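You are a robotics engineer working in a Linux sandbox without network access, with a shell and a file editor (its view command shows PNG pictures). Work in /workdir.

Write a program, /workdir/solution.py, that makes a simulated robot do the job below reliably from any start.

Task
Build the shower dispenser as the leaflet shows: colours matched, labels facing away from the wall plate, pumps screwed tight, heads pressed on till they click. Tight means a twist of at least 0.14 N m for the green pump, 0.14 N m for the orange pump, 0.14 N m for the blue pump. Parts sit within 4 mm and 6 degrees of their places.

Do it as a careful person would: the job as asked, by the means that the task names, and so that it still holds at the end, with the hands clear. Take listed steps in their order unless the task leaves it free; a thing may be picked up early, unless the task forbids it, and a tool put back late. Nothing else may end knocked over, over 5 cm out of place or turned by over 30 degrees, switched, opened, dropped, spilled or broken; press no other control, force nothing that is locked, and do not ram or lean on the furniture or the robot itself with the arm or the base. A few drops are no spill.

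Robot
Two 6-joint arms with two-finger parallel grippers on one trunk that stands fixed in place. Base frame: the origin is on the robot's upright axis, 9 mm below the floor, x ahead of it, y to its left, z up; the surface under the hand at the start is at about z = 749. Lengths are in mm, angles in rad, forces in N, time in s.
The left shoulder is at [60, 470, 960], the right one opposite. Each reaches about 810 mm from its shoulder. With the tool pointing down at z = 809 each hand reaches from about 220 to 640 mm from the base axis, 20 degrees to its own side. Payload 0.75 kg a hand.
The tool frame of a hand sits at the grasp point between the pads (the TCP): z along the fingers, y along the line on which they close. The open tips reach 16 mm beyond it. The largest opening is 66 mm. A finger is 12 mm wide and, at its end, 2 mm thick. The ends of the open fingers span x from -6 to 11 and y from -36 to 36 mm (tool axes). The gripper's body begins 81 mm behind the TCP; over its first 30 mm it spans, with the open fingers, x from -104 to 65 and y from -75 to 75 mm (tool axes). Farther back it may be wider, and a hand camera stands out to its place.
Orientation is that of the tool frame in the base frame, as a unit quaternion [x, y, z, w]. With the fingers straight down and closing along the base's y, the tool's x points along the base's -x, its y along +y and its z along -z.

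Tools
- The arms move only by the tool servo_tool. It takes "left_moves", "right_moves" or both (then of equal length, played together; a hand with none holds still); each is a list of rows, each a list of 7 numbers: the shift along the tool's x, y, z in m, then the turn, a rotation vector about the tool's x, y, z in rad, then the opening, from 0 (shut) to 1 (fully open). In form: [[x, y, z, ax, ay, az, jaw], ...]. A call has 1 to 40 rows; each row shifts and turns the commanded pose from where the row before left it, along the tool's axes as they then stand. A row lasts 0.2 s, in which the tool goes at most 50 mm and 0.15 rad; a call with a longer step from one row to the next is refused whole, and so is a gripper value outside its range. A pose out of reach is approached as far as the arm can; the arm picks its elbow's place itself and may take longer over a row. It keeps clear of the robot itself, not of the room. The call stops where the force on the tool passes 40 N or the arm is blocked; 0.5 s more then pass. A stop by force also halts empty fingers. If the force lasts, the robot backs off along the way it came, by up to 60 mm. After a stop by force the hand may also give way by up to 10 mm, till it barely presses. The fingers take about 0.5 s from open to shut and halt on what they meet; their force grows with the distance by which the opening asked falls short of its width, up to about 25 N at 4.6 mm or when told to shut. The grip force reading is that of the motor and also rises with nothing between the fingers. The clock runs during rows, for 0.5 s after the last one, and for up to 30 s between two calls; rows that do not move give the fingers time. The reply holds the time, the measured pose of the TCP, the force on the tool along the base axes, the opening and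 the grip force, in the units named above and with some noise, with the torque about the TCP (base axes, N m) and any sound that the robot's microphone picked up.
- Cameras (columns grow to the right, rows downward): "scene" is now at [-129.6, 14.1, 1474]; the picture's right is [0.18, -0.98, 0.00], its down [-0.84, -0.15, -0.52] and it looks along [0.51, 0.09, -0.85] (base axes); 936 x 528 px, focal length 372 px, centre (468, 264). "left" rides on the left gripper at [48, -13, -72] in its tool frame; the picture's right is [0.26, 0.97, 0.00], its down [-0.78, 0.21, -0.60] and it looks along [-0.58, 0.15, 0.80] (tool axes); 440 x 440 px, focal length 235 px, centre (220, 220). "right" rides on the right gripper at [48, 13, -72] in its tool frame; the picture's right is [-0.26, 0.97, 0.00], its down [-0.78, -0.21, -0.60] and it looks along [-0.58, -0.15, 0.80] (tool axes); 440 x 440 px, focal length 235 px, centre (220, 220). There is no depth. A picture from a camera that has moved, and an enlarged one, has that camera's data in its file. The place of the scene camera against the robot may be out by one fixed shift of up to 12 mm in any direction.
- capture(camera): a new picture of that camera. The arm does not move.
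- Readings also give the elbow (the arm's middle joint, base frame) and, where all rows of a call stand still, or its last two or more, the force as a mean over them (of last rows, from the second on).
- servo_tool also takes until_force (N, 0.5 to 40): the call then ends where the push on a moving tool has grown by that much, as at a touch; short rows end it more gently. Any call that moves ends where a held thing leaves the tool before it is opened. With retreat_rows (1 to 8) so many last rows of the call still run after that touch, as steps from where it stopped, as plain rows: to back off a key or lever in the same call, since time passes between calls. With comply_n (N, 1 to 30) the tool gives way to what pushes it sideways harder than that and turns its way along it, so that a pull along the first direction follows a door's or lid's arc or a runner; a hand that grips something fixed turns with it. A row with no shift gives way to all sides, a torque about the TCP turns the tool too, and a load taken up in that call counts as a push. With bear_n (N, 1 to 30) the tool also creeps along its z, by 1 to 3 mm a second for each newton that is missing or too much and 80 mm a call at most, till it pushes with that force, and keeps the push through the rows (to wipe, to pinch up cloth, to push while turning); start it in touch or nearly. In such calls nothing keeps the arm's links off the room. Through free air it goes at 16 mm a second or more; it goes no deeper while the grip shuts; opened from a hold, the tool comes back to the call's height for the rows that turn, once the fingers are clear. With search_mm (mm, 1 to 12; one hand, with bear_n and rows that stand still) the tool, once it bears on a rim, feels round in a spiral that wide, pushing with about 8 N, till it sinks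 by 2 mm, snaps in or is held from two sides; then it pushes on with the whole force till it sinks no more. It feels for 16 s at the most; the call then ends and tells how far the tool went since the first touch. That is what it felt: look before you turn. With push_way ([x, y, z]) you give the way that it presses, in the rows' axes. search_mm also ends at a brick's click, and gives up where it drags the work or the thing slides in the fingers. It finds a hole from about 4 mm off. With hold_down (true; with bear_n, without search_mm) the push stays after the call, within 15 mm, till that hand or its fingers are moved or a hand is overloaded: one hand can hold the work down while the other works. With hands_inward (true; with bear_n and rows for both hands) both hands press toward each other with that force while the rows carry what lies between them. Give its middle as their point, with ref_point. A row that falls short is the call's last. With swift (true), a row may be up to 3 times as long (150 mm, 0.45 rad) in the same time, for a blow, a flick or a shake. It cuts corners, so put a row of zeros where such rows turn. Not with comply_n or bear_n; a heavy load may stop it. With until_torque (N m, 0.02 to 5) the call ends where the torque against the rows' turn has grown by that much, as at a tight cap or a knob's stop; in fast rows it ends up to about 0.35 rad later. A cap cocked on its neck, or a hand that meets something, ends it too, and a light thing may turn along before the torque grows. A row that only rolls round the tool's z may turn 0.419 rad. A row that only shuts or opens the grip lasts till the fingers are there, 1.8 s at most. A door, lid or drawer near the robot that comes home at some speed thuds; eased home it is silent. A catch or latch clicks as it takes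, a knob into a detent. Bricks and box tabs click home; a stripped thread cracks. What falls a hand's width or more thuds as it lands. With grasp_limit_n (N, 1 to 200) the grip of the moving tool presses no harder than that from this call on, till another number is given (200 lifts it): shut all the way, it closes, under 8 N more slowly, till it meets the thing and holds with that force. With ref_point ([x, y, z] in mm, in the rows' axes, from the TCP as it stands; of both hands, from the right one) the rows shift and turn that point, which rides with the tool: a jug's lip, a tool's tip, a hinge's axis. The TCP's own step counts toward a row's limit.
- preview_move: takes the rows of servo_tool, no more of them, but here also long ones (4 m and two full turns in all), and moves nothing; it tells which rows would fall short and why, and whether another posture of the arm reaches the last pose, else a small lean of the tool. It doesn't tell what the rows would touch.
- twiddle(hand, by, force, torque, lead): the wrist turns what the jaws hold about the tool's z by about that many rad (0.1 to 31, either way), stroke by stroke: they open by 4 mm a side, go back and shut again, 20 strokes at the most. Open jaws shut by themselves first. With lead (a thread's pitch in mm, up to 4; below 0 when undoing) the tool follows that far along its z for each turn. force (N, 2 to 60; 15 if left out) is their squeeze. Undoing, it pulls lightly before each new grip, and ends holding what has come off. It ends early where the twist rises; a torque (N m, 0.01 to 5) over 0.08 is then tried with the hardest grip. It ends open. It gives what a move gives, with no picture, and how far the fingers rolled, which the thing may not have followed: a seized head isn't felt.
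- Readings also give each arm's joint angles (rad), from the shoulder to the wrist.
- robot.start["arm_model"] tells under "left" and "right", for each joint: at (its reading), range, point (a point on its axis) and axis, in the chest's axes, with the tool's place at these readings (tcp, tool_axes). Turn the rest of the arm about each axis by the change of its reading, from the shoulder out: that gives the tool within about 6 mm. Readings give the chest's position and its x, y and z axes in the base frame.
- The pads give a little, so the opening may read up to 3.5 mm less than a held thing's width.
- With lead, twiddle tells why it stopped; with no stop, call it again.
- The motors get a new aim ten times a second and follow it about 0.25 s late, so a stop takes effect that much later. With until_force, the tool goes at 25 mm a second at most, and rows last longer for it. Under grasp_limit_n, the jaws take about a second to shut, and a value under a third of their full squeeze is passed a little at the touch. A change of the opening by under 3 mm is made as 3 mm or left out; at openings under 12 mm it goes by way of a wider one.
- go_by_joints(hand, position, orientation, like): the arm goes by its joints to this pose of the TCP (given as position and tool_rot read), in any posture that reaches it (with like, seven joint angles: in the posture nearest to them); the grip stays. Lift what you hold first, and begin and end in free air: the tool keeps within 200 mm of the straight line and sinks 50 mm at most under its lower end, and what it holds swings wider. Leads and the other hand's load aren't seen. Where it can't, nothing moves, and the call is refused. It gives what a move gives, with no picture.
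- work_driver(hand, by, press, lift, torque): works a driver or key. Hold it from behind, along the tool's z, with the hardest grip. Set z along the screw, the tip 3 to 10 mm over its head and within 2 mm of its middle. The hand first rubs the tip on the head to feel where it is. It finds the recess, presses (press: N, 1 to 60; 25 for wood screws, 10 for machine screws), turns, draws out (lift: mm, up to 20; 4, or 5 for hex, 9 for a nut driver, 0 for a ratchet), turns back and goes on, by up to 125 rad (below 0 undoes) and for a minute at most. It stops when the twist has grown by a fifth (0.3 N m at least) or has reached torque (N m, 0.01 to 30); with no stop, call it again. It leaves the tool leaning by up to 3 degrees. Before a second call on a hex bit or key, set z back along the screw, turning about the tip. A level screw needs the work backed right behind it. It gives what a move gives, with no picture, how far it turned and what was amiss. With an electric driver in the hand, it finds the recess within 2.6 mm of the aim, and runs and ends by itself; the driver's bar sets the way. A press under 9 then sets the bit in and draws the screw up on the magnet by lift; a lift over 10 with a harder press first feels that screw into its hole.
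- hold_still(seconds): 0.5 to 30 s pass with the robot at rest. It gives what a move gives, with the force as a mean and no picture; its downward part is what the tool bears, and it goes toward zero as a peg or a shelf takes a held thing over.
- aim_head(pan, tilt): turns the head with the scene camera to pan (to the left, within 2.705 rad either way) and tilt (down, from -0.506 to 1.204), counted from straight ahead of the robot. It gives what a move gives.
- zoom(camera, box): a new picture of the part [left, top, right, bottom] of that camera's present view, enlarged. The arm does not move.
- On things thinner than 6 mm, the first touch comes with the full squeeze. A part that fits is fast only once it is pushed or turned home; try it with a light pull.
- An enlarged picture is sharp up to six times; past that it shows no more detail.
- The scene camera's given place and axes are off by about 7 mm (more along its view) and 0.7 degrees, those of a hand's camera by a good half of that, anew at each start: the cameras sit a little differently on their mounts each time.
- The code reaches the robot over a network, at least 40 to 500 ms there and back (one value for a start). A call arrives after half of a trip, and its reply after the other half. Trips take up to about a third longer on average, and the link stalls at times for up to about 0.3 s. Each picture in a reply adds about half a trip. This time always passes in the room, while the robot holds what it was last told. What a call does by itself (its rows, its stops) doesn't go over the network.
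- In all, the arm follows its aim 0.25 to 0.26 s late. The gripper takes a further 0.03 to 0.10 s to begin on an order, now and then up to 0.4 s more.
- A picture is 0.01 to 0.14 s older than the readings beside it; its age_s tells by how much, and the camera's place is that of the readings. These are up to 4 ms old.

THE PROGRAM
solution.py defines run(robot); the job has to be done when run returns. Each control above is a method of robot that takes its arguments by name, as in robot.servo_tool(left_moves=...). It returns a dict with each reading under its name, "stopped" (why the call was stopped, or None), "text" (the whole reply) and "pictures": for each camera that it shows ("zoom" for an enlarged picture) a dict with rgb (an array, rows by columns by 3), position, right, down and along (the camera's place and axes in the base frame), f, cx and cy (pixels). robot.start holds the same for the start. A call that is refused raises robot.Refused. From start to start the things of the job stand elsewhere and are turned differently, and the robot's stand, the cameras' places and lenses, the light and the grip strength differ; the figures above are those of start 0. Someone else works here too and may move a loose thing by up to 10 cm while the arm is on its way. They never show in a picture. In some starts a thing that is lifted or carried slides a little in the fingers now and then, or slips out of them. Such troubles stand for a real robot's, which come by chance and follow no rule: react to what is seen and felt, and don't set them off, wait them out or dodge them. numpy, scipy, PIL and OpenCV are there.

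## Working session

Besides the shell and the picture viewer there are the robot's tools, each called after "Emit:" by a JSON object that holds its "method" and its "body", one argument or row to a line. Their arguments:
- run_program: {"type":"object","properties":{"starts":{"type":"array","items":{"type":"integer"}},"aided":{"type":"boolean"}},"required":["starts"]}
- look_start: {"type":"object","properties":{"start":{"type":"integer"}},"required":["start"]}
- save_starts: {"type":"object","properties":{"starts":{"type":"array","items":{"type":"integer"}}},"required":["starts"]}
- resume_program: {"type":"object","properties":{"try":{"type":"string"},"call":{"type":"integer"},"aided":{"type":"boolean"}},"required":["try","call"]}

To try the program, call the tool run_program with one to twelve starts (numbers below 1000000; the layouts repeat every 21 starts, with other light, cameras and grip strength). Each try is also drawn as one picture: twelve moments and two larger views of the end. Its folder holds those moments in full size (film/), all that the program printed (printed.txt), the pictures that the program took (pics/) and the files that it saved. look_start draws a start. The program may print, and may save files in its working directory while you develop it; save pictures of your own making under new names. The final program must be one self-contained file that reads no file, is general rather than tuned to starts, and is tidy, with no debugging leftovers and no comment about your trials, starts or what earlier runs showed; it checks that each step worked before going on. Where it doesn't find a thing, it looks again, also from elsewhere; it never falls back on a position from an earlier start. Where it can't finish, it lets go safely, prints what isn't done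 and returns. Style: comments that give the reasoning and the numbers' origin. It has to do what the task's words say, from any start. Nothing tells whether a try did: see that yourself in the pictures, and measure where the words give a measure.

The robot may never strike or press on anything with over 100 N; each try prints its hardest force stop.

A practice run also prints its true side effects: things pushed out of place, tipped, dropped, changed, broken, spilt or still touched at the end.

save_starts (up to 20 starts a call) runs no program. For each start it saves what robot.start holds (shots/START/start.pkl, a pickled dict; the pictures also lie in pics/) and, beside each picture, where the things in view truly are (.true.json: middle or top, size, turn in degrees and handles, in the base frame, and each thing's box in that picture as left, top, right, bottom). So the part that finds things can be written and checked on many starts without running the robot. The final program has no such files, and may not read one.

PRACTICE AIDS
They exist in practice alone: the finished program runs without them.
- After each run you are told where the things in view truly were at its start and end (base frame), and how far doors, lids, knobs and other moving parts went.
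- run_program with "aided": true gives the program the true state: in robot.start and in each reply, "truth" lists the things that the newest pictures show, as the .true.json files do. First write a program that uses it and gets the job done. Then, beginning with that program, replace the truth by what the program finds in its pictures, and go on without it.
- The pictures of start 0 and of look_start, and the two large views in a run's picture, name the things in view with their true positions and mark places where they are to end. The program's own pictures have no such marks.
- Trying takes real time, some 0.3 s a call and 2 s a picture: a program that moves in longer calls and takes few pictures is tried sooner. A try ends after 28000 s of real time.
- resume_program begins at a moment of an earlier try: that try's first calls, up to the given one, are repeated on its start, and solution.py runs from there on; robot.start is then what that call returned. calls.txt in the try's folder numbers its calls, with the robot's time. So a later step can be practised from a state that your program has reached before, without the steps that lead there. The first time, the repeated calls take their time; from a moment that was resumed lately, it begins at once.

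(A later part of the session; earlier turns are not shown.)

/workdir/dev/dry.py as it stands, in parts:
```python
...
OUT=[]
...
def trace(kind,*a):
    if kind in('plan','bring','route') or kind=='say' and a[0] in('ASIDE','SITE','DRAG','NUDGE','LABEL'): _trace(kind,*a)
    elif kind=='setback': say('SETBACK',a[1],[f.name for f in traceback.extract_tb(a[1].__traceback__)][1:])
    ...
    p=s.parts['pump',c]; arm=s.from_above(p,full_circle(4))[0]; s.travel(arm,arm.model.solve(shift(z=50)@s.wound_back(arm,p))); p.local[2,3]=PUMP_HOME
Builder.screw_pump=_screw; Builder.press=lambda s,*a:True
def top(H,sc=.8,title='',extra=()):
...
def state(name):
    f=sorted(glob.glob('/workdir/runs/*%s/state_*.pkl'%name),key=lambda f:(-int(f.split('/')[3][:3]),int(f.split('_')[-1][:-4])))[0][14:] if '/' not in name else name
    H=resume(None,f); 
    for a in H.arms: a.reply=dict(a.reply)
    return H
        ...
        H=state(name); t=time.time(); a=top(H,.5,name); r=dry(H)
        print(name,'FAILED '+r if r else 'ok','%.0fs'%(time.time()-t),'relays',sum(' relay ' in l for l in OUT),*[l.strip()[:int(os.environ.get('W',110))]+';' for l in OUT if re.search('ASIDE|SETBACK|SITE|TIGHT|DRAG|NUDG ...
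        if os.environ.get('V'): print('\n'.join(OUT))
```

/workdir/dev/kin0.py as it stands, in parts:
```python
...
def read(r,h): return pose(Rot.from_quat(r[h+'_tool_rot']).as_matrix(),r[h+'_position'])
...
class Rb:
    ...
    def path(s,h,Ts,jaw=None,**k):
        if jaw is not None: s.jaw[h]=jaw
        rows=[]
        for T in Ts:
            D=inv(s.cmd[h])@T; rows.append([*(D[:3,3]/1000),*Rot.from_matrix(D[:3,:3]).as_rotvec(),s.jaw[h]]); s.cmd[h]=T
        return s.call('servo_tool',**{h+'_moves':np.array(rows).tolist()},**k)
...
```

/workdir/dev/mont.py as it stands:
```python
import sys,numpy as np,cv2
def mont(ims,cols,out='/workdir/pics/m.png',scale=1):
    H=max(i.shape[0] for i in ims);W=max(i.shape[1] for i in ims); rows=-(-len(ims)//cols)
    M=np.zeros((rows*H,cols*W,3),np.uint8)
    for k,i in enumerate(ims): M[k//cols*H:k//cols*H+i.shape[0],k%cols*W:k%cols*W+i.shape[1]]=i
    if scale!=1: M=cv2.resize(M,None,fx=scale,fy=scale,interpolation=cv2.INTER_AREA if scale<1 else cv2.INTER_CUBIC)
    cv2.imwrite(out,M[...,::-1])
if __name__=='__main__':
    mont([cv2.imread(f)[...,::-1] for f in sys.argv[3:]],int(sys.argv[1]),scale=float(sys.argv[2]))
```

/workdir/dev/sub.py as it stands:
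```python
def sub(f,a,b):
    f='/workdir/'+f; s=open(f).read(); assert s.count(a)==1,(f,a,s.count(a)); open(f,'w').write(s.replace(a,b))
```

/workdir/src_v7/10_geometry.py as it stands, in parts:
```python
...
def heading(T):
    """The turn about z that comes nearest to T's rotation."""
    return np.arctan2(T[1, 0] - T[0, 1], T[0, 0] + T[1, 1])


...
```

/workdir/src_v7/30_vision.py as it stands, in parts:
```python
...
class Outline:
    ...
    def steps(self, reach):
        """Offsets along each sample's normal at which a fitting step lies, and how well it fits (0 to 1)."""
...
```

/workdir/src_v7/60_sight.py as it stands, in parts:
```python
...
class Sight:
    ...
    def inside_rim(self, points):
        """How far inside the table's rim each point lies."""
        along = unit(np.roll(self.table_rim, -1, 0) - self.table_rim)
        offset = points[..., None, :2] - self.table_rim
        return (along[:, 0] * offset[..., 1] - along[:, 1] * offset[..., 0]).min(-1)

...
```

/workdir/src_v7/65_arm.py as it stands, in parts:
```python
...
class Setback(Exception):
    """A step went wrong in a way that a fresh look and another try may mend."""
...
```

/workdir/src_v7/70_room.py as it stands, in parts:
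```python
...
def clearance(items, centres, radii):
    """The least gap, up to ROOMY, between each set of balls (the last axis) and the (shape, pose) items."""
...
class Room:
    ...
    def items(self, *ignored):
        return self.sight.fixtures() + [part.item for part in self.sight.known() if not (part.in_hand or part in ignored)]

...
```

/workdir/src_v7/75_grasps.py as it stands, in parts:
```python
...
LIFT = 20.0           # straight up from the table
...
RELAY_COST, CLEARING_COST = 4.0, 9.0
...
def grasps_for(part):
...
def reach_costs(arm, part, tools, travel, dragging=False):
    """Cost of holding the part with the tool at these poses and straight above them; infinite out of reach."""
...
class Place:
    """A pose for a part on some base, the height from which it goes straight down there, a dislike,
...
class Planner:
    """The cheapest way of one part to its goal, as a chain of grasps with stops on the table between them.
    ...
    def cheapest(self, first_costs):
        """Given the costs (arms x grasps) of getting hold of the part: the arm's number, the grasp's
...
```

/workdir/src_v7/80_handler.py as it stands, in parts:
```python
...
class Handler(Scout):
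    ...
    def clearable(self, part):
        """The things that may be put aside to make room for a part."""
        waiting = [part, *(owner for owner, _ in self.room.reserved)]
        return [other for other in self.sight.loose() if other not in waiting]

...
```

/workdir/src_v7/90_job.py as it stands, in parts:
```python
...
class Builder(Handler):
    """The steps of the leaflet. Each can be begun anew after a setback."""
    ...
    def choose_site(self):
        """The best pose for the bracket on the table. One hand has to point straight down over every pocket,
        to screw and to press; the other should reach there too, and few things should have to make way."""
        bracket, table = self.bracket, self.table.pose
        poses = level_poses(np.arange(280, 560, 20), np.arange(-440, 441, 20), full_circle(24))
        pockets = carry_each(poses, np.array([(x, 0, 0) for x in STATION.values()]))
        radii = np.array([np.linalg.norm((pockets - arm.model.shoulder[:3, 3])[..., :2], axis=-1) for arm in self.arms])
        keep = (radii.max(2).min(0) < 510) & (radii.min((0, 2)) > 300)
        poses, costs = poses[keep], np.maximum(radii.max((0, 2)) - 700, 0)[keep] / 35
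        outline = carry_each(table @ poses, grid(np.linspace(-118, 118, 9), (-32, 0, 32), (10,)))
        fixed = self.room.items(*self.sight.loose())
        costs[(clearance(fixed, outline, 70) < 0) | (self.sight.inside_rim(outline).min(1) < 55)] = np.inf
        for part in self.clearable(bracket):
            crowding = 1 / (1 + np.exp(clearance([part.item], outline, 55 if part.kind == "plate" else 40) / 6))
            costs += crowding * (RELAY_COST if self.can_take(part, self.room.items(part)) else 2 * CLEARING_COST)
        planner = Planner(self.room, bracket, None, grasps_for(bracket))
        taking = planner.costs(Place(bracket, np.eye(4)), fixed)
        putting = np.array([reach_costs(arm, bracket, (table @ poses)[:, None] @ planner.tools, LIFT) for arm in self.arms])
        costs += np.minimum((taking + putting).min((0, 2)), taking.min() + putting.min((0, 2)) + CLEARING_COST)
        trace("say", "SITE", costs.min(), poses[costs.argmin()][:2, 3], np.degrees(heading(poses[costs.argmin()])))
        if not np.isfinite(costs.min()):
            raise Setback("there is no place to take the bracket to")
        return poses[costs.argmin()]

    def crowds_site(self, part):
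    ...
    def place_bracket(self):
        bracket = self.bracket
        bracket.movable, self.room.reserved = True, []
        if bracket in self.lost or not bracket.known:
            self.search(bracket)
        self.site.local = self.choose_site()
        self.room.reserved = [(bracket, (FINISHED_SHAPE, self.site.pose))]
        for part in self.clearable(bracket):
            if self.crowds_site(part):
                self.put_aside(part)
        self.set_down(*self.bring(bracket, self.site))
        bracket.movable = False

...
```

```bash
cd /workdir; cat src/78_scout.py src/55_parts.py; cat dev/hook.py
```

```text
# ---------------------------------------------------------------------------------------------
# Finding the parts and keeping track of them
# ---------------------------------------------------------------------------------------------

def facing(arm, waist, radius, height, tilt=0.0, swing=0.0, roll=0.0):
    """Joint angles with the tool at a radius from the shoulder, tilted outwards from straight down."""
    tool = (shift(60, -470 * arm.side, height) @ turn("z", arm.side * waist) @ shift(x=radius)
            @ turn("z", arm.side * swing) @ turn("y", np.pi - tilt) @ turn("z", arm.side * roll))
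    return joints_for(arm.side, tool)


class Scout:
    """Takes the cameras to where they are needed. Only one arm is out over the table at a time."""

    def __init__(self, robot):
        self.kalman = Filter()
        self.sight = Sight(robot, self.kalman)
        self.parts, self.table = self.sight.parts, self.sight.table
        self.bracket, self.plate = self.parts["bracket", METAL], self.parts["plate", METAL]
        self.arms = [Arm(robot, self.kalman, name) for name in ("left", "right")]
        self.room = Room(self.sight, self.arms)
        self.lost = set()  # parts that are not where the map has them

    def park(self, arm):
        """Takes the arm out to its own side, clear of the work and of the scene camera's view."""
        parked = facing(arm, -0.62, 295, 1060)
        if abs(arm.q - parked)[:3].max() > 0.1:
            arm.hurry(self.room.route(arm, parked))

    def travel(self, arm, q):
        for other in self.arms:
            if other is not arm:
                self.park(other)
        arm.hurry(self.room.route(arm, limited(q)))

    def look(self, arm, touched=(), close_on=None, parts=None):
        """Brings the map up to date with a picture from the hand. Returns it, and the verdict on each part."""
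        picture = self.sight.picture(arm.camera, close_on)
        verdicts = {}
        for part in sorted(parts or self.sight.known(), key=lambda part: part in touched):
            stirs = (GRIPPED, SLIPPED) if part.in_hand else (TOUCHED if part in touched else STILL, MOVED)
            verdicts[part] = self.sight.follow(arm.camera, picture, part, stirs)
        trace("look", self, arm, verdicts)
        return picture, verdicts

    def survey(self):
        """Looks the whole table over with the scene camera, for parts that are new or have moved."""
        for arm in self.arms:
            self.park(arm)
        sight, missed = self.sight, {part: part.pose for part in self.lost}
        if sight.scene is None:
            sight.aim_scene_camera()
        picture = sight.panorama()
        sight.find_leaflet(picture)
        verdicts = {part: part.known and sight.follow(sight.scene, picture, part) for part in self.parts.values()}
        stack = [part for part in sight.known() if part.footing is self.bracket]
        if len(stack) > 1 and np.mean([verdicts[part] is True for part in stack]) < 0.4:
            sight.find_stack(picture, stack)
            verdicts.update({part: sight.follow(sight.scene, picture, part) for part in stack})
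        # A part that is half hidden is found once the thing in front of it is in the map.
        for part in 2 * list(self.parts.values()):
            rests = part.rests if part in self.lost else part.rests[:1]
            if not verdicts[part] and part.holder is None and sight.find(sight.scene, picture, part, rests):
                verdicts[part] = True
        self.lost |= {part for part in sight.loose() if verdicts[part] is False}
        # A part that seems to be just where it was missed still has to be seen from close by.
        self.lost -= {part for part, T in missed.items() if verdicts[part] and np.linalg.norm((part.pose - T)[:3, 3]) > 8}
        sight.find_leaflet(picture)  # again, now that the parts have told the table's height
        trace("look", self, None, verdicts)
        return picture

    def calibrate(self, arm):
        """Looks at the table in five unlike postures, which sorts out the errors of the arm and its camera."""
        height = self.table.pose[2, 3] + 215
        for waist, radius, tilt, swing, roll in ((0.2, 340, 0, 0, -0.3), (0.95, 430, 0.25, -0.9, 1.3),
                                                 (0.7, 520, 0, 0, 2.6), (0.6, 590, 0.55, 0.8, -0.4),
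                                                 (0.15, 470, 0.1, 0, -1.9)):
            self.travel(arm, facing(arm, waist, radius, height, tilt, swing, roll))
            picture, verdicts = self.look(arm)
            for part in self.parts.values():
                if verdicts.get(part, False) is False:
                    self.sight.find(arm.camera, picture, part, part.rests[:1])

    def view(self, points, distance, shunned=()):
        """Takes a hand to where its camera sees most of these points, away from the shunned eyes. Returns the arm."""
        middle, options = points.mean(0), []
        attitudes = np.array([turn("z", a) @ turn("y", np.pi - tilt) @ turn("z", roll)
                              for a, tilt, roll in grid(full_circle(12), (0.1, 0.45, 0.8), full_circle(8))])
        for arm, farther in itertools.product(self.arms, (0, 60, 130)):
            # The middle is to show above the fingertips, a quarter of the way down the picture.
            tools, ahead = attitudes.copy(), carry(arm.camera.local, (distance + farther) * unit(np.array([0, -0.35, 1])))
            tools[:, :3, 3] = middle - tools[:, :3, :3] @ ahead
            q = arm.model.solve(tools)
            costs = strain(q) + 0.5 * np.linalg.norm((q - arm.q) * (2, 1, 1, 1, 1, 0.6), axis=1) + farther / 25
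            options += [(costs[k], arm, tools[k]) for k in np.flatnonzero(within_range(q))]
        balls, items, best = hand_balls(FULL_OPENING), self.room.items(), (np.inf, None, None)
        for cost, arm, tool in sorted(options, key=by_cost):
            eye, centres = tool @ arm.camera.local, carry(tool, balls[:, :3])
            cost += sum(6 * np.exp(-np.linalg.norm(eye[:3, 3] - old) / (0.5 * distance)) for old in shunned)
            if (cost < best[0] and (centres[:, 2] - balls[:, 3]).min() > self.table.pose[2, 3] + 25
                    and clearance(items, centres, balls[:, 3]) > 25):
                seen = arm.camera.framed(carry(inverse(eye), points)) & self.sight.unhidden(eye[:3, 3], points)
                best = min(best, (cost + 10 * (1 - seen.mean()), arm, tool), key=by_cost)
        _, arm, tool = best
        if arm is None:
            raise Setback("no hand can get a view")
        arm.jaw = FULL_OPENING
        self.travel(arm, arm.model.solve(tool))
        return arm

    def search(self, part):
        """Looks for a part that is not in the map or is lost: with the scene camera, and then from close by,
        first where its colour shows unexplained, where it was last, and where that camera cannot see."""
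        sight = self.sight
        camera, picture = sight.scene, self.survey()
        points = grid(np.r_[185:230:15, 230:740:30], np.arange(-660, 661, 30), [self.table.pose[2, 3] + 12])
        # The deck hides 60 mm of the table from the scene camera, and no hand gets behind the leaflet.
        points = points[(sight.inside_rim(points + (60, 0, 0)) > 0)
                        & (clearance(self.room.items(part), points[:, None], 0) > 0)
                        & (clearance(sight.fixtures(), points[:, None] + (0, 0, 90), 0) > 0)]
        apart = np.linalg.norm(points[:, None] - points, axis=2)
        odds, unseen, eyes = np.where(sight.unhidden(camera.pose[:3, 3], points, part), 0.1, 1), np.ones(len(points)), []
        odds += part.known * np.exp(-np.linalg.norm((points - part.pose[:3, 3])[:, :2], axis=1) / 80)
        while (part in self.lost or not part.known) and len(eyes) < 16:
            for clue in sight.clues(camera, picture, part):
                odds += 10 * np.exp(-np.linalg.norm(points - clue, axis=1) / 25)
            nearby = apart[(np.exp(-apart / 50) @ (odds * unseen)).argmax()] < 80
            likeliest = points[np.argsort(-odds * unseen * nearby)[:8]]
            unseen[nearby] *= 0.4
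            trace("say", "SEARCH", part.name, likeliest.mean(0))
            try:
                arm = self.view(likeliest, 210, eyes)
            except Setback:
                eyes.append(likeliest[0])
                continue
            camera, picture = arm.camera, self.look(arm)[0]
            eyes.append(camera.pose[:3, 3])
            unseen[camera.framed(carry(inverse(camera.pose), points)) & sight.unhidden(eyes[-1], points, part)] *= 0.4
            if (sight.find(camera, picture, part, part.rests)
                    or any(sight.find(camera, sight.picture(camera, clue + part.shape.reach * 1.5 * CUBE), part, part.rests)
                           for clue in sight.clues(camera, picture, part)[:2])):
                self.lost.discard(part)
        if part in self.lost or not part.known:
            raise Setback(f"the {part.name} is nowhere to be seen")

    def examine(self, part):
        """Finds a part anew from close by; from afar, a small one may be mixed up with what it touches."""
        arm = self.view(carry(part.pose, part.shape.skin), 150 + part.shape.reach)
        pictures = self.look(arm)[0], self.sight.picture(arm.camera, part.surroundings(35))
        if any(self.sight.find(arm.camera, picture, part, part.rests) for picture in pictures[::-1]):
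            self.lost.discard(part)
        else:
            self.lost.add(part)
            self.search(part)

    def confirm(self, arm, part):
        """Looks for the part where the hand expects it, and failing that all over the picture."""
        picture, verdicts = self.look(arm, [part])
        if verdicts[part] or self.look(arm, [part], part.surroundings(12))[1][part]:
            return True
        if not self.sight.find(arm.camera, picture, part, part.rests):
            self.lost.add(part)
            raise Setback(f"the {part.name} is not where it was")
        return False

# ---------------------------------------------------------------------------------------------
# The things on the table
# ---------------------------------------------------------------------------------------------

# Standard deviations of a thing's pose about a way of resting, along and about the table's axes.
FLAT = np.array([FREE, FREE, 0.1, 0.001, 0.001, FREE])
PROPPED = np.array([FREE, FREE, 10, 0.2, 0.2, FREE])


def resting(shape, rotation):
    """The shape so turned, with its lowest point on the table."""
    return shift(z=-carry(rotation, shape.skin)[:, 2].min()) @ rotation


class Part(Body):
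    """rests lists the ways the part can lie on the table, the usual one first."""

    def __init__(self, kalman, kind, material, shape, rests=(np.eye(4),), anchor=None):
        super().__init__(kalman, np.eye(4), np.zeros(6))
        self.kind, self.material, self.shape = kind, material, shape
        self.name = f"{COLOURS[material]} {kind}" if material in COLOURS else kind
        self.rests = [resting(shape, rotation) for rotation in rests]
        self.anchor = shape.middle if anchor is None else np.array(anchor)  # the middle of its coloured patch
        self.round = kind in ("collar", "pump")
        self.shows = np.r_[np.ones(5), 0 if self.round else 1]
        self.known, self.movable = False, kind != "rack"  # the rack is bolted down

    def without_spin(self, covariance):
        """No picture shows a round part's turn about its axis, so that turn is kept as it is."""
        return covariance * np.outer(self.shows, self.shows)

    def stirred(self, frame, sigma):
        """A root of the covariance that comes of moving it by sigma along and about a frame's axes."""
        return self.shows[:, None] * adjoint(inverse(self.pose) @ frame) * sigma

    @property
    def in_hand(self):
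        return isinstance(self.holder, ArmModel)

    @property
    def footing(self):
        """The lowest part of the stack that it sits on."""
        return self.holder.footing if isinstance(self.holder, Part) else self

    @property
    def pivot(self):
        """The frame about which it moves unseen: the hand that holds it, or the map's axes at its anchor."""
        return self.holder.pose @ shift(TIP_SIDE, 0, 10) if self.in_hand else shift(*carry(self.pose, self.anchor))

    @property
    def item(self):
        return self.shape, self.pose

    def surroundings(self, margin):
        """The corners, in the map, of a box round the part."""
        return carry(self.pose, self.shape.corners + margin * CUBE)


def make_parts(kalman):
    """All things, large before small: what is found early explains the patches that it covers."""
    on_side = [turn("y", np.pi / 2) @ turn("z", a) for a in full_circle(4)]
    parts = [Part(kalman, "bottle", c, bottle_shape(c), [np.eye(4), *on_side]) for c in COLOURS]
    parts += [Part(kalman, "rack", WHITE, rack_shape(), anchor=(0, 0, 120)),
              Part(kalman, "bracket", METAL, bracket_shape()),
              Part(kalman, "plate", METAL, plate_shape())]
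    # A pump lies on its cap and the end of its tube, which slopes it by 0.13 rad.
    parts += [Part(kalman, "pump", c, pump_shape(c), [turn("y", np.pi / 2 - 0.13)], (0, 0, 10)) for c in COLOURS]
    parts += [Part(kalman, "collar", c, collar_shape(c), [np.eye(4), on_side[0]]) for c in COLOURS]
    # A head that has fallen over lies on its side, rolled by 0.2 rad onto its spout, or on its top.
    fallen = [turn("y", side * np.pi / 2) @ turn("z", side * 0.2) for side in (-1, 1)] + [turn("y", np.pi)]
    parts += [Part(kalman, "head", c, head_shape(c), [np.eye(4), *fallen]) for c in COLOURS]
    return {(part.kind, part.material): part for part in parts}


# ---- dev hooks ----
import pickle, time, traceback, os
np.set_printoptions(precision=1, suppress=True, linewidth=200)
_D = dict(calls=0, pics=0, log=[], fits=[], truth={}, t=0, fl=[])
_COL = {'shampoo':1,'conditioner':2,'body':3,'green':1,'orange':2,'blue':3,'dispenser':METAL,'neck':METAL}
_F = None
def say(*a):
    global _F
    if _F is None: _F = open('trace.txt', 'w', buffering=1)
    print('%3d %5.0f' % (_D['calls'], _D['t']), *a, file=_F)
def _deg(v): return np.r_[v[:3], np.degrees(v[3:])]
def _nm(p): return (p.name[0] if p.material <= 3 else '') + p.kind[:2]
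class _Logged:
    def __init__(s, robot): s._r = robot; s.start = robot.start; s.Refused = robot.Refused
    def __getstate__(s): return {'x': 1}
    def __setstate__(s, d): pass
    def __getattr__(s, n):
        if n.startswith('_'): raise AttributeError(n)
        def f(**k):
            _D['calls'] += 1
            r = getattr(s._r, n)(**k); _D['t'] = r.get('t', _D['t'])
            for t in r.get('truth', []) or []:
                w = t['name'].split()
                if w[-1] != 'leaflet': _D['truth'][w[-1], _COL[w[0]]] = dict(t, call=_D['calls'])
            _D['log'].append((n, k, {a: b for a, b in r.items() if a != 'pictures'}))
            extra = [l for l in r['text'].split('\n') if not l.startswith(('t:', 'left_', 'right_', 'chest', 'head pan', 'left joints', 'right joints', 'stops so far'))]
            if n not in ('capture', 'zoom') and (extra or r['stopped']): say('   <', n, r['stopped'], extra)
            return r
        return f
def trace(kind, *a):
    if kind == 'raw':
        pic, bal, f, c, fg = a; pic.id = '%03d' % _D['calls']; os.makedirs('bal', exist_ok=True)
        cv2.imwrite('bal/%s.png' % pic.id, np.clip(bal * 120 + .5, 0, 255).astype(np.uint8), [cv2.IMWRITE_PNG_COMPRESSION, 1]); pic.args = (f, c, fg)
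    elif kind in ('follow', 'found'):
        cam, pic, part, fit = a
        if fit.seen > 0:
            names = {id(p.shape): k for k, p in _D['H'].parts.items()}
            _D['fits'].append(dict(kind=kind, pic=pic.id, args=pic.args, cam=cam.name, part=(part.kind, part.material), guess=fit.guess, cov=fit.covariance, pose=fit.pose, held=part.holder is not None,
                quality=fit.quality, seen=fit.seen, surprise=fit.surprise, campose=cam.pose, q=cam.holder.q if cam.holder else None, others=[(names.get(id(s)), T) for s, T in fit.others]))
            if fit.seen > 40: _D['fl'].append('%s%s:%.2f' % ('+' if kind == 'found' else '', _nm(part), fit.quality) + ('!%.0f' % fit.surprise if fit.surprise > 12 else ''))
    elif kind == 'look':
        H, arm, v = a
        say('  look', arm.name[0] if arm else 's', ' '.join(_D['fl']), *(['LOST', [_nm(p) for p in v if v[p] is False]] if False in v.values() else []), *(['in hand', _deg(to_twist(inverse(_D['G']) @ inverse(arm.held.local)))] if arm and arm.held else [])); _D['fl'].clear()
    elif kind == 'play':
        arm, q, r, touching = a; qr = np.delete(r[arm.name + '_joint angles'], 2); A = chain(arm.side, q)[2]; B = chain(arm.side, qr)[2]
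        _D['log'][-1][2].update(want=q, aim=arm.aim.copy(), way=arm.way.copy(), touching=touching)
        say('    mv', arm.name[0], 'T' if touching else ' ', B[:3, 3].round(0), 'miss', B[:3, 3] - A[:3, 3], ((qr - q) * 1e3).round().astype(int), 'F', np.round(r[arm.name + '_ft_force']).astype(int), 'op', r[arm.name + '_opening'])
    elif kind == 'plan':
        H, part, arm, g, c = a; tool = part.pose @ g.tool
        say(' plan', part.name, arm.name, 'w', g.width, 'at', tool[:3, 3], 'tilt %.0f' % np.degrees(np.pi - lean(tool)), 'q', arm.model.solve(tool), 'cost %.1f' % c)
    elif kind == 'gripped':
        H, part, arm, g = a; _D['G'] = g.tool; say(' gripped', part.name, arm.opening, 'of', g.width, 'force', arm.reply[arm.name + '_gripper_force'])
    elif kind == 'bring':
        H, part, arm, place, goal = a; say(' bring', part.name, 'GOAL' if goal else 'relay', place.pose[:3, 3], '%.0f' % np.degrees(heading(place.pose)))
    elif kind == 'stage':
        H, name = a; say('STAGE', name, 'cpu %.0f' % time.process_time()); 
        try: pickle.dump(_dump(H), open('state_%03d.pkl' % _D['calls'], 'wb'))
        except Exception as e: say('no state', e)
    elif kind == 'say': say(' ', *a)
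    elif kind == 'route':
        if a[0] > 0.4: say('  TIGHT route %.2f' % a[0])
    elif kind == 'setback':
        say('SETBACK', a[1], [f.name for f in traceback.extract_tb(a[1].__traceback__)][1:]); trace('stage', a[0], 'setback')
def _dump(o, memo=None):
    import io
    class P(pickle.Pickler):
        def persistent_id(s, x):
            if isinstance(x, _Logged): return 'robot'
            if isinstance(x, type) and globals().get(x.__name__) is x and x.__name__ != 'Rotation': return x.__name__
            for n in ('DECK', 'LEAFLET'):
                if x is globals()[n]: return n
    b = io.BytesIO(); P(b).dump(o); return b.getvalue()
def _load(path, robot):
    import io
    class U(pickle.Unpickler):
        def persistent_load(s, n): return robot if n == 'robot' else globals()[n]
    return U(io.BytesIO(pickle.load(open(path, 'rb')))).load()
_init = Scout.__init__
def _init2(s, robot): _D['H'] = s; _init(s, robot)
Scout.__init__ = _init2
_run = run
def run(robot):
    robot = _Logged(robot)
    try: (globals().get('experiment') or _run)(robot)
    except Exception: say(traceback.format_exc()); print(traceback.format_exc()[-700:])
    finally: pickle.dump(dict(log=_D['log'], fits=_D['fits']), open('log.pkl', 'wb'))

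def resume(robot, path):
    H = _load('/workdir/runs/' + path, robot); _D['H'] = H; _D['calls'] = int(path[-7:-4]); _D['G'] = np.eye(4)
    for p, q in zip(H.parts.values(), make_parts(Filter()).values()): p.shape, p.rests = q.shape, q.rests
    if not hasattr(H, 'offered'): H.offered, H.seated = set(), {p for p in H.parts.values() if isinstance(p.holder, Part)}
    H.plate = H.parts['plate', METAL]
    if not hasattr(H.sight, 'leaflet'):
        run = '/workdir/runs/' + path.split('/')[0]; f = pickle.load(open(run + '/log.pkl', 'rb'))['fits'][0]
        H.sight.find_leaflet(Picture(cv2.imread(f"{run}/bal/{f['pic']}.png").astype(np.float32) / 120, *f['args']))
    return H
Place.then = None
```

```bash
cd /workdir/dev; ls ../runs/055_start51; tail -5 ../runs/055_start51/printed.txt; tail -3 ../runs/055_start51/calls.txt; nproc; free -g; timeout 500 /usr/bin/time -v python3 dry.py 055_start51 2>&1 | egrep -v "^\s+(Page|Swaps|File|Socket|Signals|Vol|Invol|Average|Major|Minor)"
```

```text
bal
calls.txt
film
film.png
pics
printed.txt
solution.py
state_033.pkl
trace.txt
31 85.6 s capture
32 88.7 s servo_tool
33 89.0 s capture
2
               total        used        free      shared  buff/cache   available
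Mem:               3           0           2           0           0           3
Swap:              0           0           0
timeout: failed to run command ‘/usr/bin/time’: No such file or directory
```

```bash
cd /workdir/dev; cat ../runs/055_start51/printed.txt; tail -3 ../runs/055_start51/trace.txt; cat > /tmp/m51.py <<'E'
import sys,resource,time
sys.path.insert(0,'/workdir/dev')
from dry import *
H=state('055_start51/state_033.pkl')
print('rss',resource.getrusage(0).ru_maxrss/1e3)
cv2.imwrite('/workdir/pics/m.png',top(H)[...,::-1])
for task,action in H.steps()[1:3]:
    t=time.time()
    try: action()
    except Setback as e: print(e)
    print(task,time.time()-t,'rss',resource.getrusage(0).ru_maxrss/1e3,flush=True)
print('\n'.join(OUT))
E
timeout 400 python3 /tmp/m51.py
```

```text
 33    89   look l obo:0.75 bbo:0.76 pl:0.44 gco:0.62 oco:0.69 bco:0.84
 33    89 STAGE find the parts cpu 22
 33    89 STAGE get at the parts cpu 22
rss 85.856
get at the parts 0.541672945022583 rss 101.38
stand the bracket within reach 6.353935241699219 rss 1081.244
  SITE 8.757951454669005 [340. 140.] 90.0
  ASIDE plate
 plan plate left w 54 at [337.4 221.  749.5] tilt 10 q [ 0.8  0.6  1.9 -0.1  0.8 -0.6] cost 0.4
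 plan plate left w 54 at [337.4 221.  749.5] tilt 10 q [ 0.8  0.6  1.9 -0.1  0.8 -0.6] cost 0.1
 bring plate relay [470.  330.  731.3] -90
 plan bracket left w 21 at [517.1  83.6 763.1] tilt 30 q [0.5 0.9 1.2 0.7 0.8 1.8] cost 1.8
 plan bracket left w 21 at [517.1  83.6 763.1] tilt 30 q [0.5 0.9 1.2 0.7 0.8 1.8] cost 1.6
 bring bracket GOAL [340.  140.  731.3] 90
```

```bash
cd /workdir/dev; ls ../runs/055_start56; grep -v "^ *[0-9]* *[0-9]*     mv" ../runs/055_start56/trace.txt | sed -n '14,50p' | cut -c1-220; cat > /tmp/m56.py <<'E'
import sys,resource,time
sys.path.insert(0,'/workdir/dev')
from dry import *
H=state('055_start56/state_055.pkl')
cv2.imwrite('/workdir/pics/m.png',top(H)[...,::-1])
E
timeout 400 python3 /tmp/m56.py
```

```text
bal
calls.txt
film
film.png
log.pkl
pics
printed.txt
solution.py
state_033.pkl
state_055.pkl
state_065.pkl
state_075.pkl
state_085.pkl
state_095.pkl
state_105.pkl
state_115.pkl
state_125.pkl
state_135.pkl
state_142.pkl
trace.txt
 33    80   SITE 13.732774580063033 [400. 260.] -45.000000000000014
 33    80  plan bracket right w 21 at [ 564.9 -167.2  769.4] tilt 20 q [ 0.6  0.8  1.2 -0.2  0.8  0.5] cost 0.7
 33    80   ASIDE blue pump
 33    80  plan blue pump right w 34 at [ 443.2 -200.6  775.6] tilt 15 q [0.5 0.6 1.6 0.4 0.9 0.1] cost 1.9
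 36    96   look r bbo:0.71 br:0.78 pl:0.71 gpu:0.81 opu:0.73 bhe:0.66 bpu:0.81
 36    96  plan blue pump right w 34 at [ 443.1 -200.5  775.1] tilt 15 q [0.5 0.6 1.6 0.4 0.9 0.1] cost 1.7
 39   100   look r bpu:0.81
 42   104  gripped blue pump 32.5 of 34 force 30.5
 44   105   look r br:0.73 pl:0.72 opu:0.07!33 opu:0.29 bpu:0.88 ghe:0.83 bhe:0.63 in hand [-0.2 -0.3  0.3 -0.1 -0.1  0.3]
 44   105  bring blue pump relay [350.   55.  751.4] -75
 46   111   look r obo:0.86 bpu:0.89 gco:0.83 oco:0.85 bco:0.80 in hand [ 0.1 -0.3  0.4 -0.1 -0.1  0.3]
 52   118   look r obo:0.80 gco:0.84 oco:0.86 bco:0.86 bpu:0.85
 54   125   look r gbo:0.82 bbo:0.86 br:0.73 pl:0.56 gpu:0.81 opu:0.15 opu:0.62 bpu:0.66 gco:0.86 ghe:0.86
 55   125 SETBACK no grasp takes the bracket to its place ['place_bracket', 'bring', 'pick', 'choose_grasp', 'cheapest']
 55   125 STAGE setback cpu 36
 62   133   look s +br:0.75 gbo:0.87 obo:0.86 bbo:0.87 br:0.79 pl:0.82 gpu:0.80 opu:0.22 opu:0.51 bpu:0.80 gco:0.87 oco:0.83 bco:0.87 ghe:0.85 ohe:0.87 bhe:0.87 +opu:0.71
 62   133   SITE 13.759730152366473 [400. 260.] -45.000000000000014
 64   147   look r bbo:0.86 br:0.74 pl:0.51 gpu:0.82 opu:0.71 ghe:0.86 ohe:0.81 bhe:0.85
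 65   147 SETBACK no grasp takes the bracket to its place ['place_bracket', 'bring', 'pick', 'choose_grasp', 'cheapest']
 65   147 STAGE setback cpu 48
 72   152   look s +br:0.77 gbo:0.87 obo:0.86 bbo:0.87 br:0.78 pl:0.81 gpu:0.79 opu:0.80 bpu:0.79 gco:0.87 oco:0.84 bco:0.87 ghe:0.85 ohe:0.87 bhe:0.87
 72   152   SITE 13.761311160055119 [400. 260.] -45.000000000000014
 74   165   look r bbo:0.85 br:0.73 pl:0.68 gpu:0.83 opu:0.71 ghe:0.85 ohe:0.82 bhe:0.86
 75   165 SETBACK no grasp takes the bracket to its place ['place_bracket', 'bring', 'pick', 'choose_grasp', 'cheapest']
 75   165 STAGE setback cpu 58
 82   170   look s +br:0.76 gbo:0.87 obo:0.87 bbo:0.88 br:0.76 pl:0.83 gpu:0.79 opu:0.82 bpu:0.81 gco:0.86 oco:0.83 bco:0.87 ghe:0.85 ohe:0.86 bhe:0.87
 82   170   SITE 13.764192273261854 [400. 260.] -45.000000000000014
 84   182   look r bbo:0.84 br:0.73 pl:0.71 gpu:0.84 opu:0.70 ghe:0.86 ohe:0.82 bhe:0.86
 85   182 SETBACK no grasp takes the bracket to its place ['place_bracket', 'bring', 'pick', 'choose_grasp', 'cheapest']
 85   182 STAGE setback cpu 68
 92   188   look s +br:0.78 gbo:0.87 obo:0.86 bbo:0.88 br:0.74!14 pl:0.82 gpu:0.78 opu:0.81 bpu:0.78 gco:0.87 oco:0.84 bco:0.86 ghe:0.85 ohe:0.86 bhe:0.87
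 92   188   SITE 13.766282062236982 [400. 260.] -45.000000000000014
 94   201   look r bbo:0.85 br:0.72 pl:0.68 gpu:0.84 opu:0.71 ghe:0.85 ohe:0.81 bhe:0.85
 95   201 SETBACK no grasp takes the bracket to its place ['place_bracket', 'bring', 'pick', 'choose_grasp', 'cheapest']
 95   201 STAGE setback cpu 79
102   206   look s +br:0.78 gbo:0.88 obo:0.86 bbo:0.88 br:0.77 pl:0.82 gpu:0.80 opu:0.81 bpu:0.79 gco:0.86 oco:0.83 bco:0.87 ghe:0.85 ohe:0.87 bhe:0.87
102   206   SITE 13.767148374480765 [400. 260.] -45.000000000000014
```

View /workdir/pics/m.png

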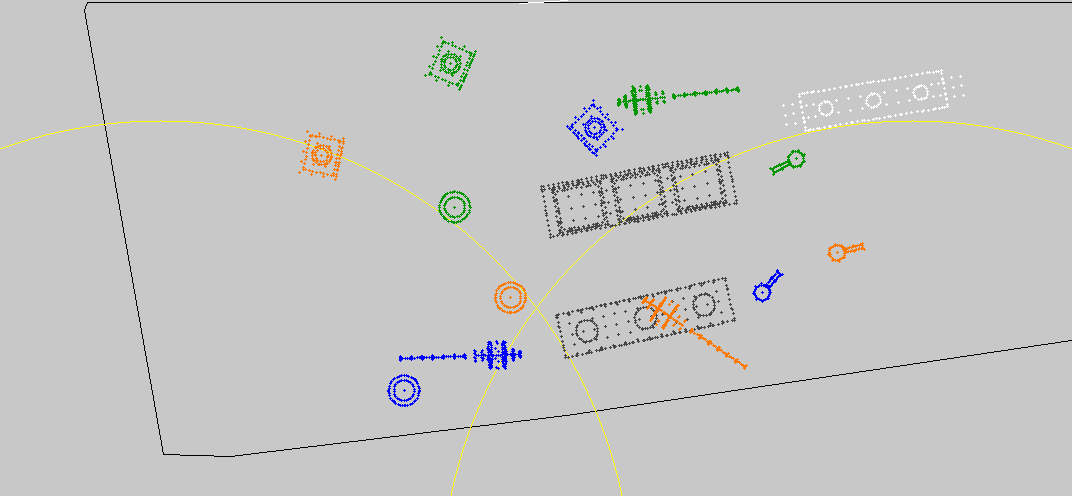

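```bash
cd /workdir; cat dev/sub.py; python3 - <<'E'
import sys; sys.path.insert(0,'dev')
from sub import sub
sub('src/90_job.py','''        """The best pose for the bracket on the table. One hand has to point straight down over every pocket,
        to screw and to press; the other should reach there too, and few things should have to make way."""''','''        """Settles where the bracket is to stand. One hand has to point straight down over every pocket,
        to screw and to press; the other should reach there too, and few things should have to make way."""''')
sub('src/90_job.py','''        costs[(clearance(fixed, outline, 70) < 0) | (self.sight.inside_rim(outline).min(1) < 55)] = np.inf
''','''        keep = (clearance(fixed, outline, 70) > 0) & (self.sight.inside_rim(outline).min(1) > 55)
        poses, costs, outline = poses[keep], costs[keep], outline[keep]
''')
sub('src/90_job.py','''        planner = Planner(self.room, bracket, None, grasps_for(bracket))
        taking = planner.costs(Place(bracket, np.eye(4)), fixed)
        putting = np.array([reach_costs(arm, bracket, (table @ poses)[:, None] @ planner.tools, LIFT) for arm in self.arms])
        costs += np.minimum((taking + putting).min((0, 2)), taking.min() + putting.min((0, 2)) + CLEARING_COST)
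        trace("say", "SITE", costs.min(), poses[costs.argmin()][:2, 3], np.degrees(heading(poses[costs.argmin()])))
        if not np.isfinite(costs.min()):
            raise Setback("there is no place to take the bracket to")
        return poses[costs.argmin()]
''','''        planner = Planner(self.room, bracket, self.site, grasps_for(bracket))
        taking = planner.costs(Place(bracket, np.eye(4)), fixed).min(1)
        putting = np.array([[reach_costs(arm, bracket, table @ poses @ tool, LIFT) for tool in planner.tools] for arm in self.arms])
        costs += np.minimum((taking[..., None] + putting).min((0, 1)), taking.min() + putting.min((0, 1)) + CLEARING_COST)
        # The way there may need a change of hands, for which the table has no room.
        while np.isfinite(costs.min()):
            self.site.local = poses[costs.argmin()]
            trace("say", "SITE", costs.min(), poses[costs.argmin()][:2, 3], np.degrees(heading(poses[costs.argmin()])))
            planner.items = self.room.items(bracket, *filter(self.crowds_site, self.clearable(bracket)))
            with contextlib.suppress(Setback):
                planner.cheapest(taking)
                return
            costs[np.linalg.norm((poses - self.site.local)[:, :2, (0, 3)] * (50, 1), axis=(1, 2)) < 110] = np.inf
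        raise Setback("there is no place to take the bracket to")
''')
sub('src/90_job.py','''        self.site.local = self.choose_site()
''','''        self.choose_site()
''')
E
cd dev; timeout 400 python3 /tmp/m51.py; W=60 timeout 500 python3 dry.py 055_start56/state_055.pkl
```

```text
def sub(f,a,b):
    f='/workdir/'+f; s=open(f).read(); assert s.count(a)==1,(f,a,s.count(a)); open(f,'w').write(s.replace(a,b))
rss 85.94
get at the parts 0.49594831466674805 rss 101.924
stand the bracket within reach 4.048989534378052 rss 193.196
  SITE 8.757951454669005 [340. 140.] 90.0
  ASIDE plate
 plan plate left w 54 at [337.4 221.  749.5] tilt 10 q [ 0.8  0.6  1.9 -0.1  0.8 -0.6] cost 0.4
 plan plate left w 54 at [337.4 221.  749.5] tilt 10 q [ 0.8  0.6  1.9 -0.1  0.8 -0.6] cost 0.1
 bring plate relay [470.  330.  731.3] -90
 plan bracket left w 21 at [517.1  83.6 763.1] tilt 30 q [0.5 0.9 1.2 0.7 0.8 1.8] cost 1.8
 plan bracket left w 21 at [517.1  83.6 763.1] tilt 30 q [0.5 0.9 1.2 0.7 0.8 1.8] cost 1.6
 bring bracket GOAL [340.  140.  731.3] 90
055_start56/state_055.pkl FAILED put the green bottle in 12s relays 4 SITE 13.765850982278913 [400. 260.] -45.000000000000014; SITE 15.370560849600015 [400. 320.] 135.0; SITE 16.077135039295563 [ 400. -160.] 105.0; ASIDE plate; ASIDE orange pump; ASIDE blue head; SETBACK the label of the green bottle faces the wall plate [;
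```

```bash
cd /workdir/dev; python3 - <<'E'
s=open('dry.py').read()
s=s.replace("Builder.screw_pump=_screw;","Builder.label_in_front=lambda s,b:True; Builder.screw_pump=_screw;")
s=s.replace("'%.0fs'%(time.time()-t),","'%.0fs %dMB'%(time.time()-t,__import__('resource').getrusage(0).ru_maxrss/1e3),")
open('dry.py','w').write(s)
E
ls ../runs | tr '\n' ' '; W=60 timeout 500 python3 dry.py 055_start56/state_055.pkl 055_start56 055_start51
```

```text
002_start1 003_start1 004_start1 005_start0 005_start1 006_start1 006_start5 007_start12 007_start14 007_start2 007_start3 007_start4 007_start9 008_start0 008_start1 009_start11 009_start6 010_start0 011_start0 012_start0 013_start0 013_start6 014_start0 014_start6 015_start1 016_start6 017_start0 018_start0 019_start0 020_start0 021_start0 022_start0 023_start0 024_start0 025_start0 026_start0 027_start0 028_start0 029_start0 030_start0 031_start0 032_start0 033_start0 034_start0 034_start9 035_start1 035_start2 035_start3 035_start4 037_start15 037_start16 038_start10 038_start11 038_start12 038_start13 038_start14 038_start4 038_start5 038_start6 038_start7 038_start8 039_start8 040_start8 041_start8 042_start15 042_start8 043_start15 044_start15 045_start12 045_start14 045_start17 045_start2 046_start2 047_start22 047_start25 047_start26 047_start27 047_start28 047_start31 048_start22 049_start22 050_start27 051_start32 051_start34 052_start37 052_start39 052_start40 052_start42 052_start43 052_start44 052_start45 052_start48 053_start39 054_start39 055_start40 055_start46 055_start47 055_start49 055_start50 055_start51 055_start52 055_start54 055_start56 055_start57 055_start56/state_055.pkl ok 29s 234MB relays 7 SITE 13.765850982278913 [400. 260.] -45.000000000000014; SITE 15.370560849600015 [400. 320.] 135.0; SITE 16.077135039295563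 [ 400. -160.] 105.0; ASIDE plate; ASIDE orange pump; ASIDE blue head;
055_start56 FAILED stand the bracket within reach 7s 234MB relays 1 SITE 13.732774580063033 [400. 260.] -45.000000000000014; ASIDE blue pump; SETBACK no grasp takes the bracket to its place ['place_brac;
055_start51 ok 28s 246MB relays 3 SITE 8.757951454669005 [340. 140.] 90.0; ASIDE plate;
```

```bash
cd /workdir; egrep -n "SPOUT|PRESS|RESULT green head|SETBACK" runs/055_start57/trace.txt | cut -c1-200 | head -60; egrep -h "SPOUT" runs/055*/trace.txt runs/052*/trace.txt| awk '{printf "%s %s | ", $4, $6} END {print ""}'
```

```text
286:257   468 SETBACK the green collar has moved ['fit_collar', 'fit', 'bring', 'pick', 'grip']
493:430   719 SETBACK the blue pump has left the fingers ['fit_pump', 'fit', 'bring', 'pick', '__exit__', 'venture', 'move']
781:708  1292   RESULT green head [-0.2  0.1 -0.6 -0.3 -2.3 10.7]
785:711  1299   SPOUT green head 13.0 [ 0.4 -3.4 34.8]
795:722  1314   SPOUT green head -2.1 [ 1.  -3.7 33.7]
800:727  1322   PRESS 4 [ 0.4 -0.2  0.1] [-1.4, 3.1, 11.4]
802:728  1323   PRESS 7 [ 0.4 -0.3  0.1] [-4.8, 5.2, 11.3]
804:729  1324   PRESS 10 [ 0.4 -0.3  0.1] [1.1, -1.0, 15.0]
806:730  1325   PRESS 13 [ 0.1  0.  -0. ] [-1.2, 1.6, 14.3]
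808:731  1326   PRESS 16 [ 0.2  0.1 -0.1] [0.7, 1.3, 20.0]
810:732  1327   PRESS 19 [ 0.4 -0.  -0.4] [3.1, -4.3, 27.3]
812:733  1328   PRESS 22 [ 0.8  0.4 -0.6] [0.9, -0.5, 27.6]
814:734  1329   PRESS 25 [ 0.7  0.7 -0.9] [3.4, -3.8, 34.5]
816:735  1330   PRESS 28 [ 1.2  0.8 -1. ] [0.6, 0.8, 35.6]
819:736  1331   PRESS 31 [ 0.6  2.6 -6.9] [1.6, -0.3, 29.2]
825:741  1335   SPOUT green head -3.3 [ 1.3 -3.8 29.7]
900:803  1452   SPOUT orange head -4.0 [-0.1  0.5 35.8]
908:812  1463   SPOUT orange head 4.6 [-0.4  2.2 35.8]
916:821  1475   SPOUT orange head -0.5 [-0.5  2.5 37.3]
922:827  1484   PRESS 4 [ 0.1  0.  -0.1] [-2.7, 2.0, 4.1]
924:828  1485   PRESS 7 [ 0.1  0.5 -0.7] [-2.4, 2.0, 6.1]
926:829  1486   PRESS 10 [ 0.2  0.7 -1.9] [2.0, -2.4, 11.5]
928:830  1487   PRESS 13 [-0.   1.1 -2.2] [-3.4, 4.0, 9.8]
930:831  1488   PRESS 16 [-0.2  1.  -2.7] [5.6, -6.5, 18.8]
932:832  1489   PRESS 19 [-0.1  1.  -2.8] [0.8, -1.1, 21.1]
934:833  1490   PRESS 22 [ 0.3  0.8 -2.9] [2.4, -4.8, 27.9]
936:834  1492   PRESS 25 [ 0.6  0.5 -3.3] [-0.6, 1.6, 27.1]
938:835  1492   PRESS 28 [ 0.7  1.  -3.7] [-1.4, 2.1, 29.5]
941:836  1494   PRESS 31 [ 2.6  2.9 -8.5] [0.8, 0.9, 30.0]
947:841  1498   SPOUT orange head -1.5 [-0.7  2.3 34.3]
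1019:903  1619   SPOUT blue head -0.0 [-0.6 -0.1 35. ]
1026:910  1629   PRESS 4 [ 0.3 -0.8 -0.5] [-7.1, 11.8, 3.8]
1028:911  1630   PRESS 7 [ 0.5 -0.6 -0.5] [-2.8, 5.1, 9.0]
1030:912  1631   PRESS 10 [ 0.5 -0.7 -0.5] [0.6, -1.8, 11.5]
1032:913  1632   PRESS 13 [ 0.3 -0.3 -1. ] [2.8, -3.6, 14.7]
1034:914  1633   PRESS 16 [ 0.  -0.2 -1.6] [-3.1, 5.6, 14.5]
1037:915  1634   PRESS 19 [-0.2  0.7 -5.4] [4.1, -6.5, 18.0]
1043:920  1638   SPOUT blue head -0.5 [-0.4 -0.2 31.6]
green -0.9 | green -0.9 | orange -0.7 | orange -0.6 | blue 0.5 | blue 1.1 | green -0.3 | green 0.2 | orange -0.4 | orange 0.0 | blue 0.1 | blue 0.6 | green 2.5 | green 0.8 | green 1.1 | orange -0.1 | orange -0.1 | blue 0.1 | blue -0.0 | green 1.1 | green 0.7 | orange 0.7 | orange 0.4 | blue 1.9 | blue 1.3 | green -2.8 | green -0.2 | green -0.6 | orange 1.4 | orange 0.2 | blue 0.9 | blue 1.4 | green 1.2 | green 0.5 | orange 0.9 | orange 0.8 | blue 0.8 | blue 0.8 | green 0.2 | green 0.9 | orange 0.5 | orange 0.5 | blue 1.1 | blue 0.9 | green 13.0 | green -2.1 | green -3.3 | orange -4.0 | orange 4.6 | orange -0.5 | orange -1.5 | blue -0.0 | blue -0.5 | green 1.6 | green 0.9 | orange 1.1 | orange 1.3 | blue 0.4 | blue 0.3 | green 0.5 | green 1.5 | orange 0.1 | orange 1.5 | blue 0.4 | blue 0.7 | green 0.6 | green 0.7 | orange -0.4 | orange -0.5 | blue 0.6 | blue 0.7 | green -0.8 | green -1.1 | orange 0.9 | orange 0.9 | blue 0.5 | blue 0.7 | green 1.2 | green 0.9 | orange 0.6 | orange 0.8 | blue -2.8 | blue -0.5 | blue 0.0 | green 0.3 | green 0.6 | orange -4.7 | orange -0.5 | orange 0.0 | blue 0.4 | blue 0.1 | green 1.1 | green 0.9 | orange 0.9 | orange 1.2 | blue 0.0 | blue 0.3 | green 0.2 | green 0.1 | orange -0.9 | orange -0.6 | blue -0.7 | blue -0.4 | 
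```

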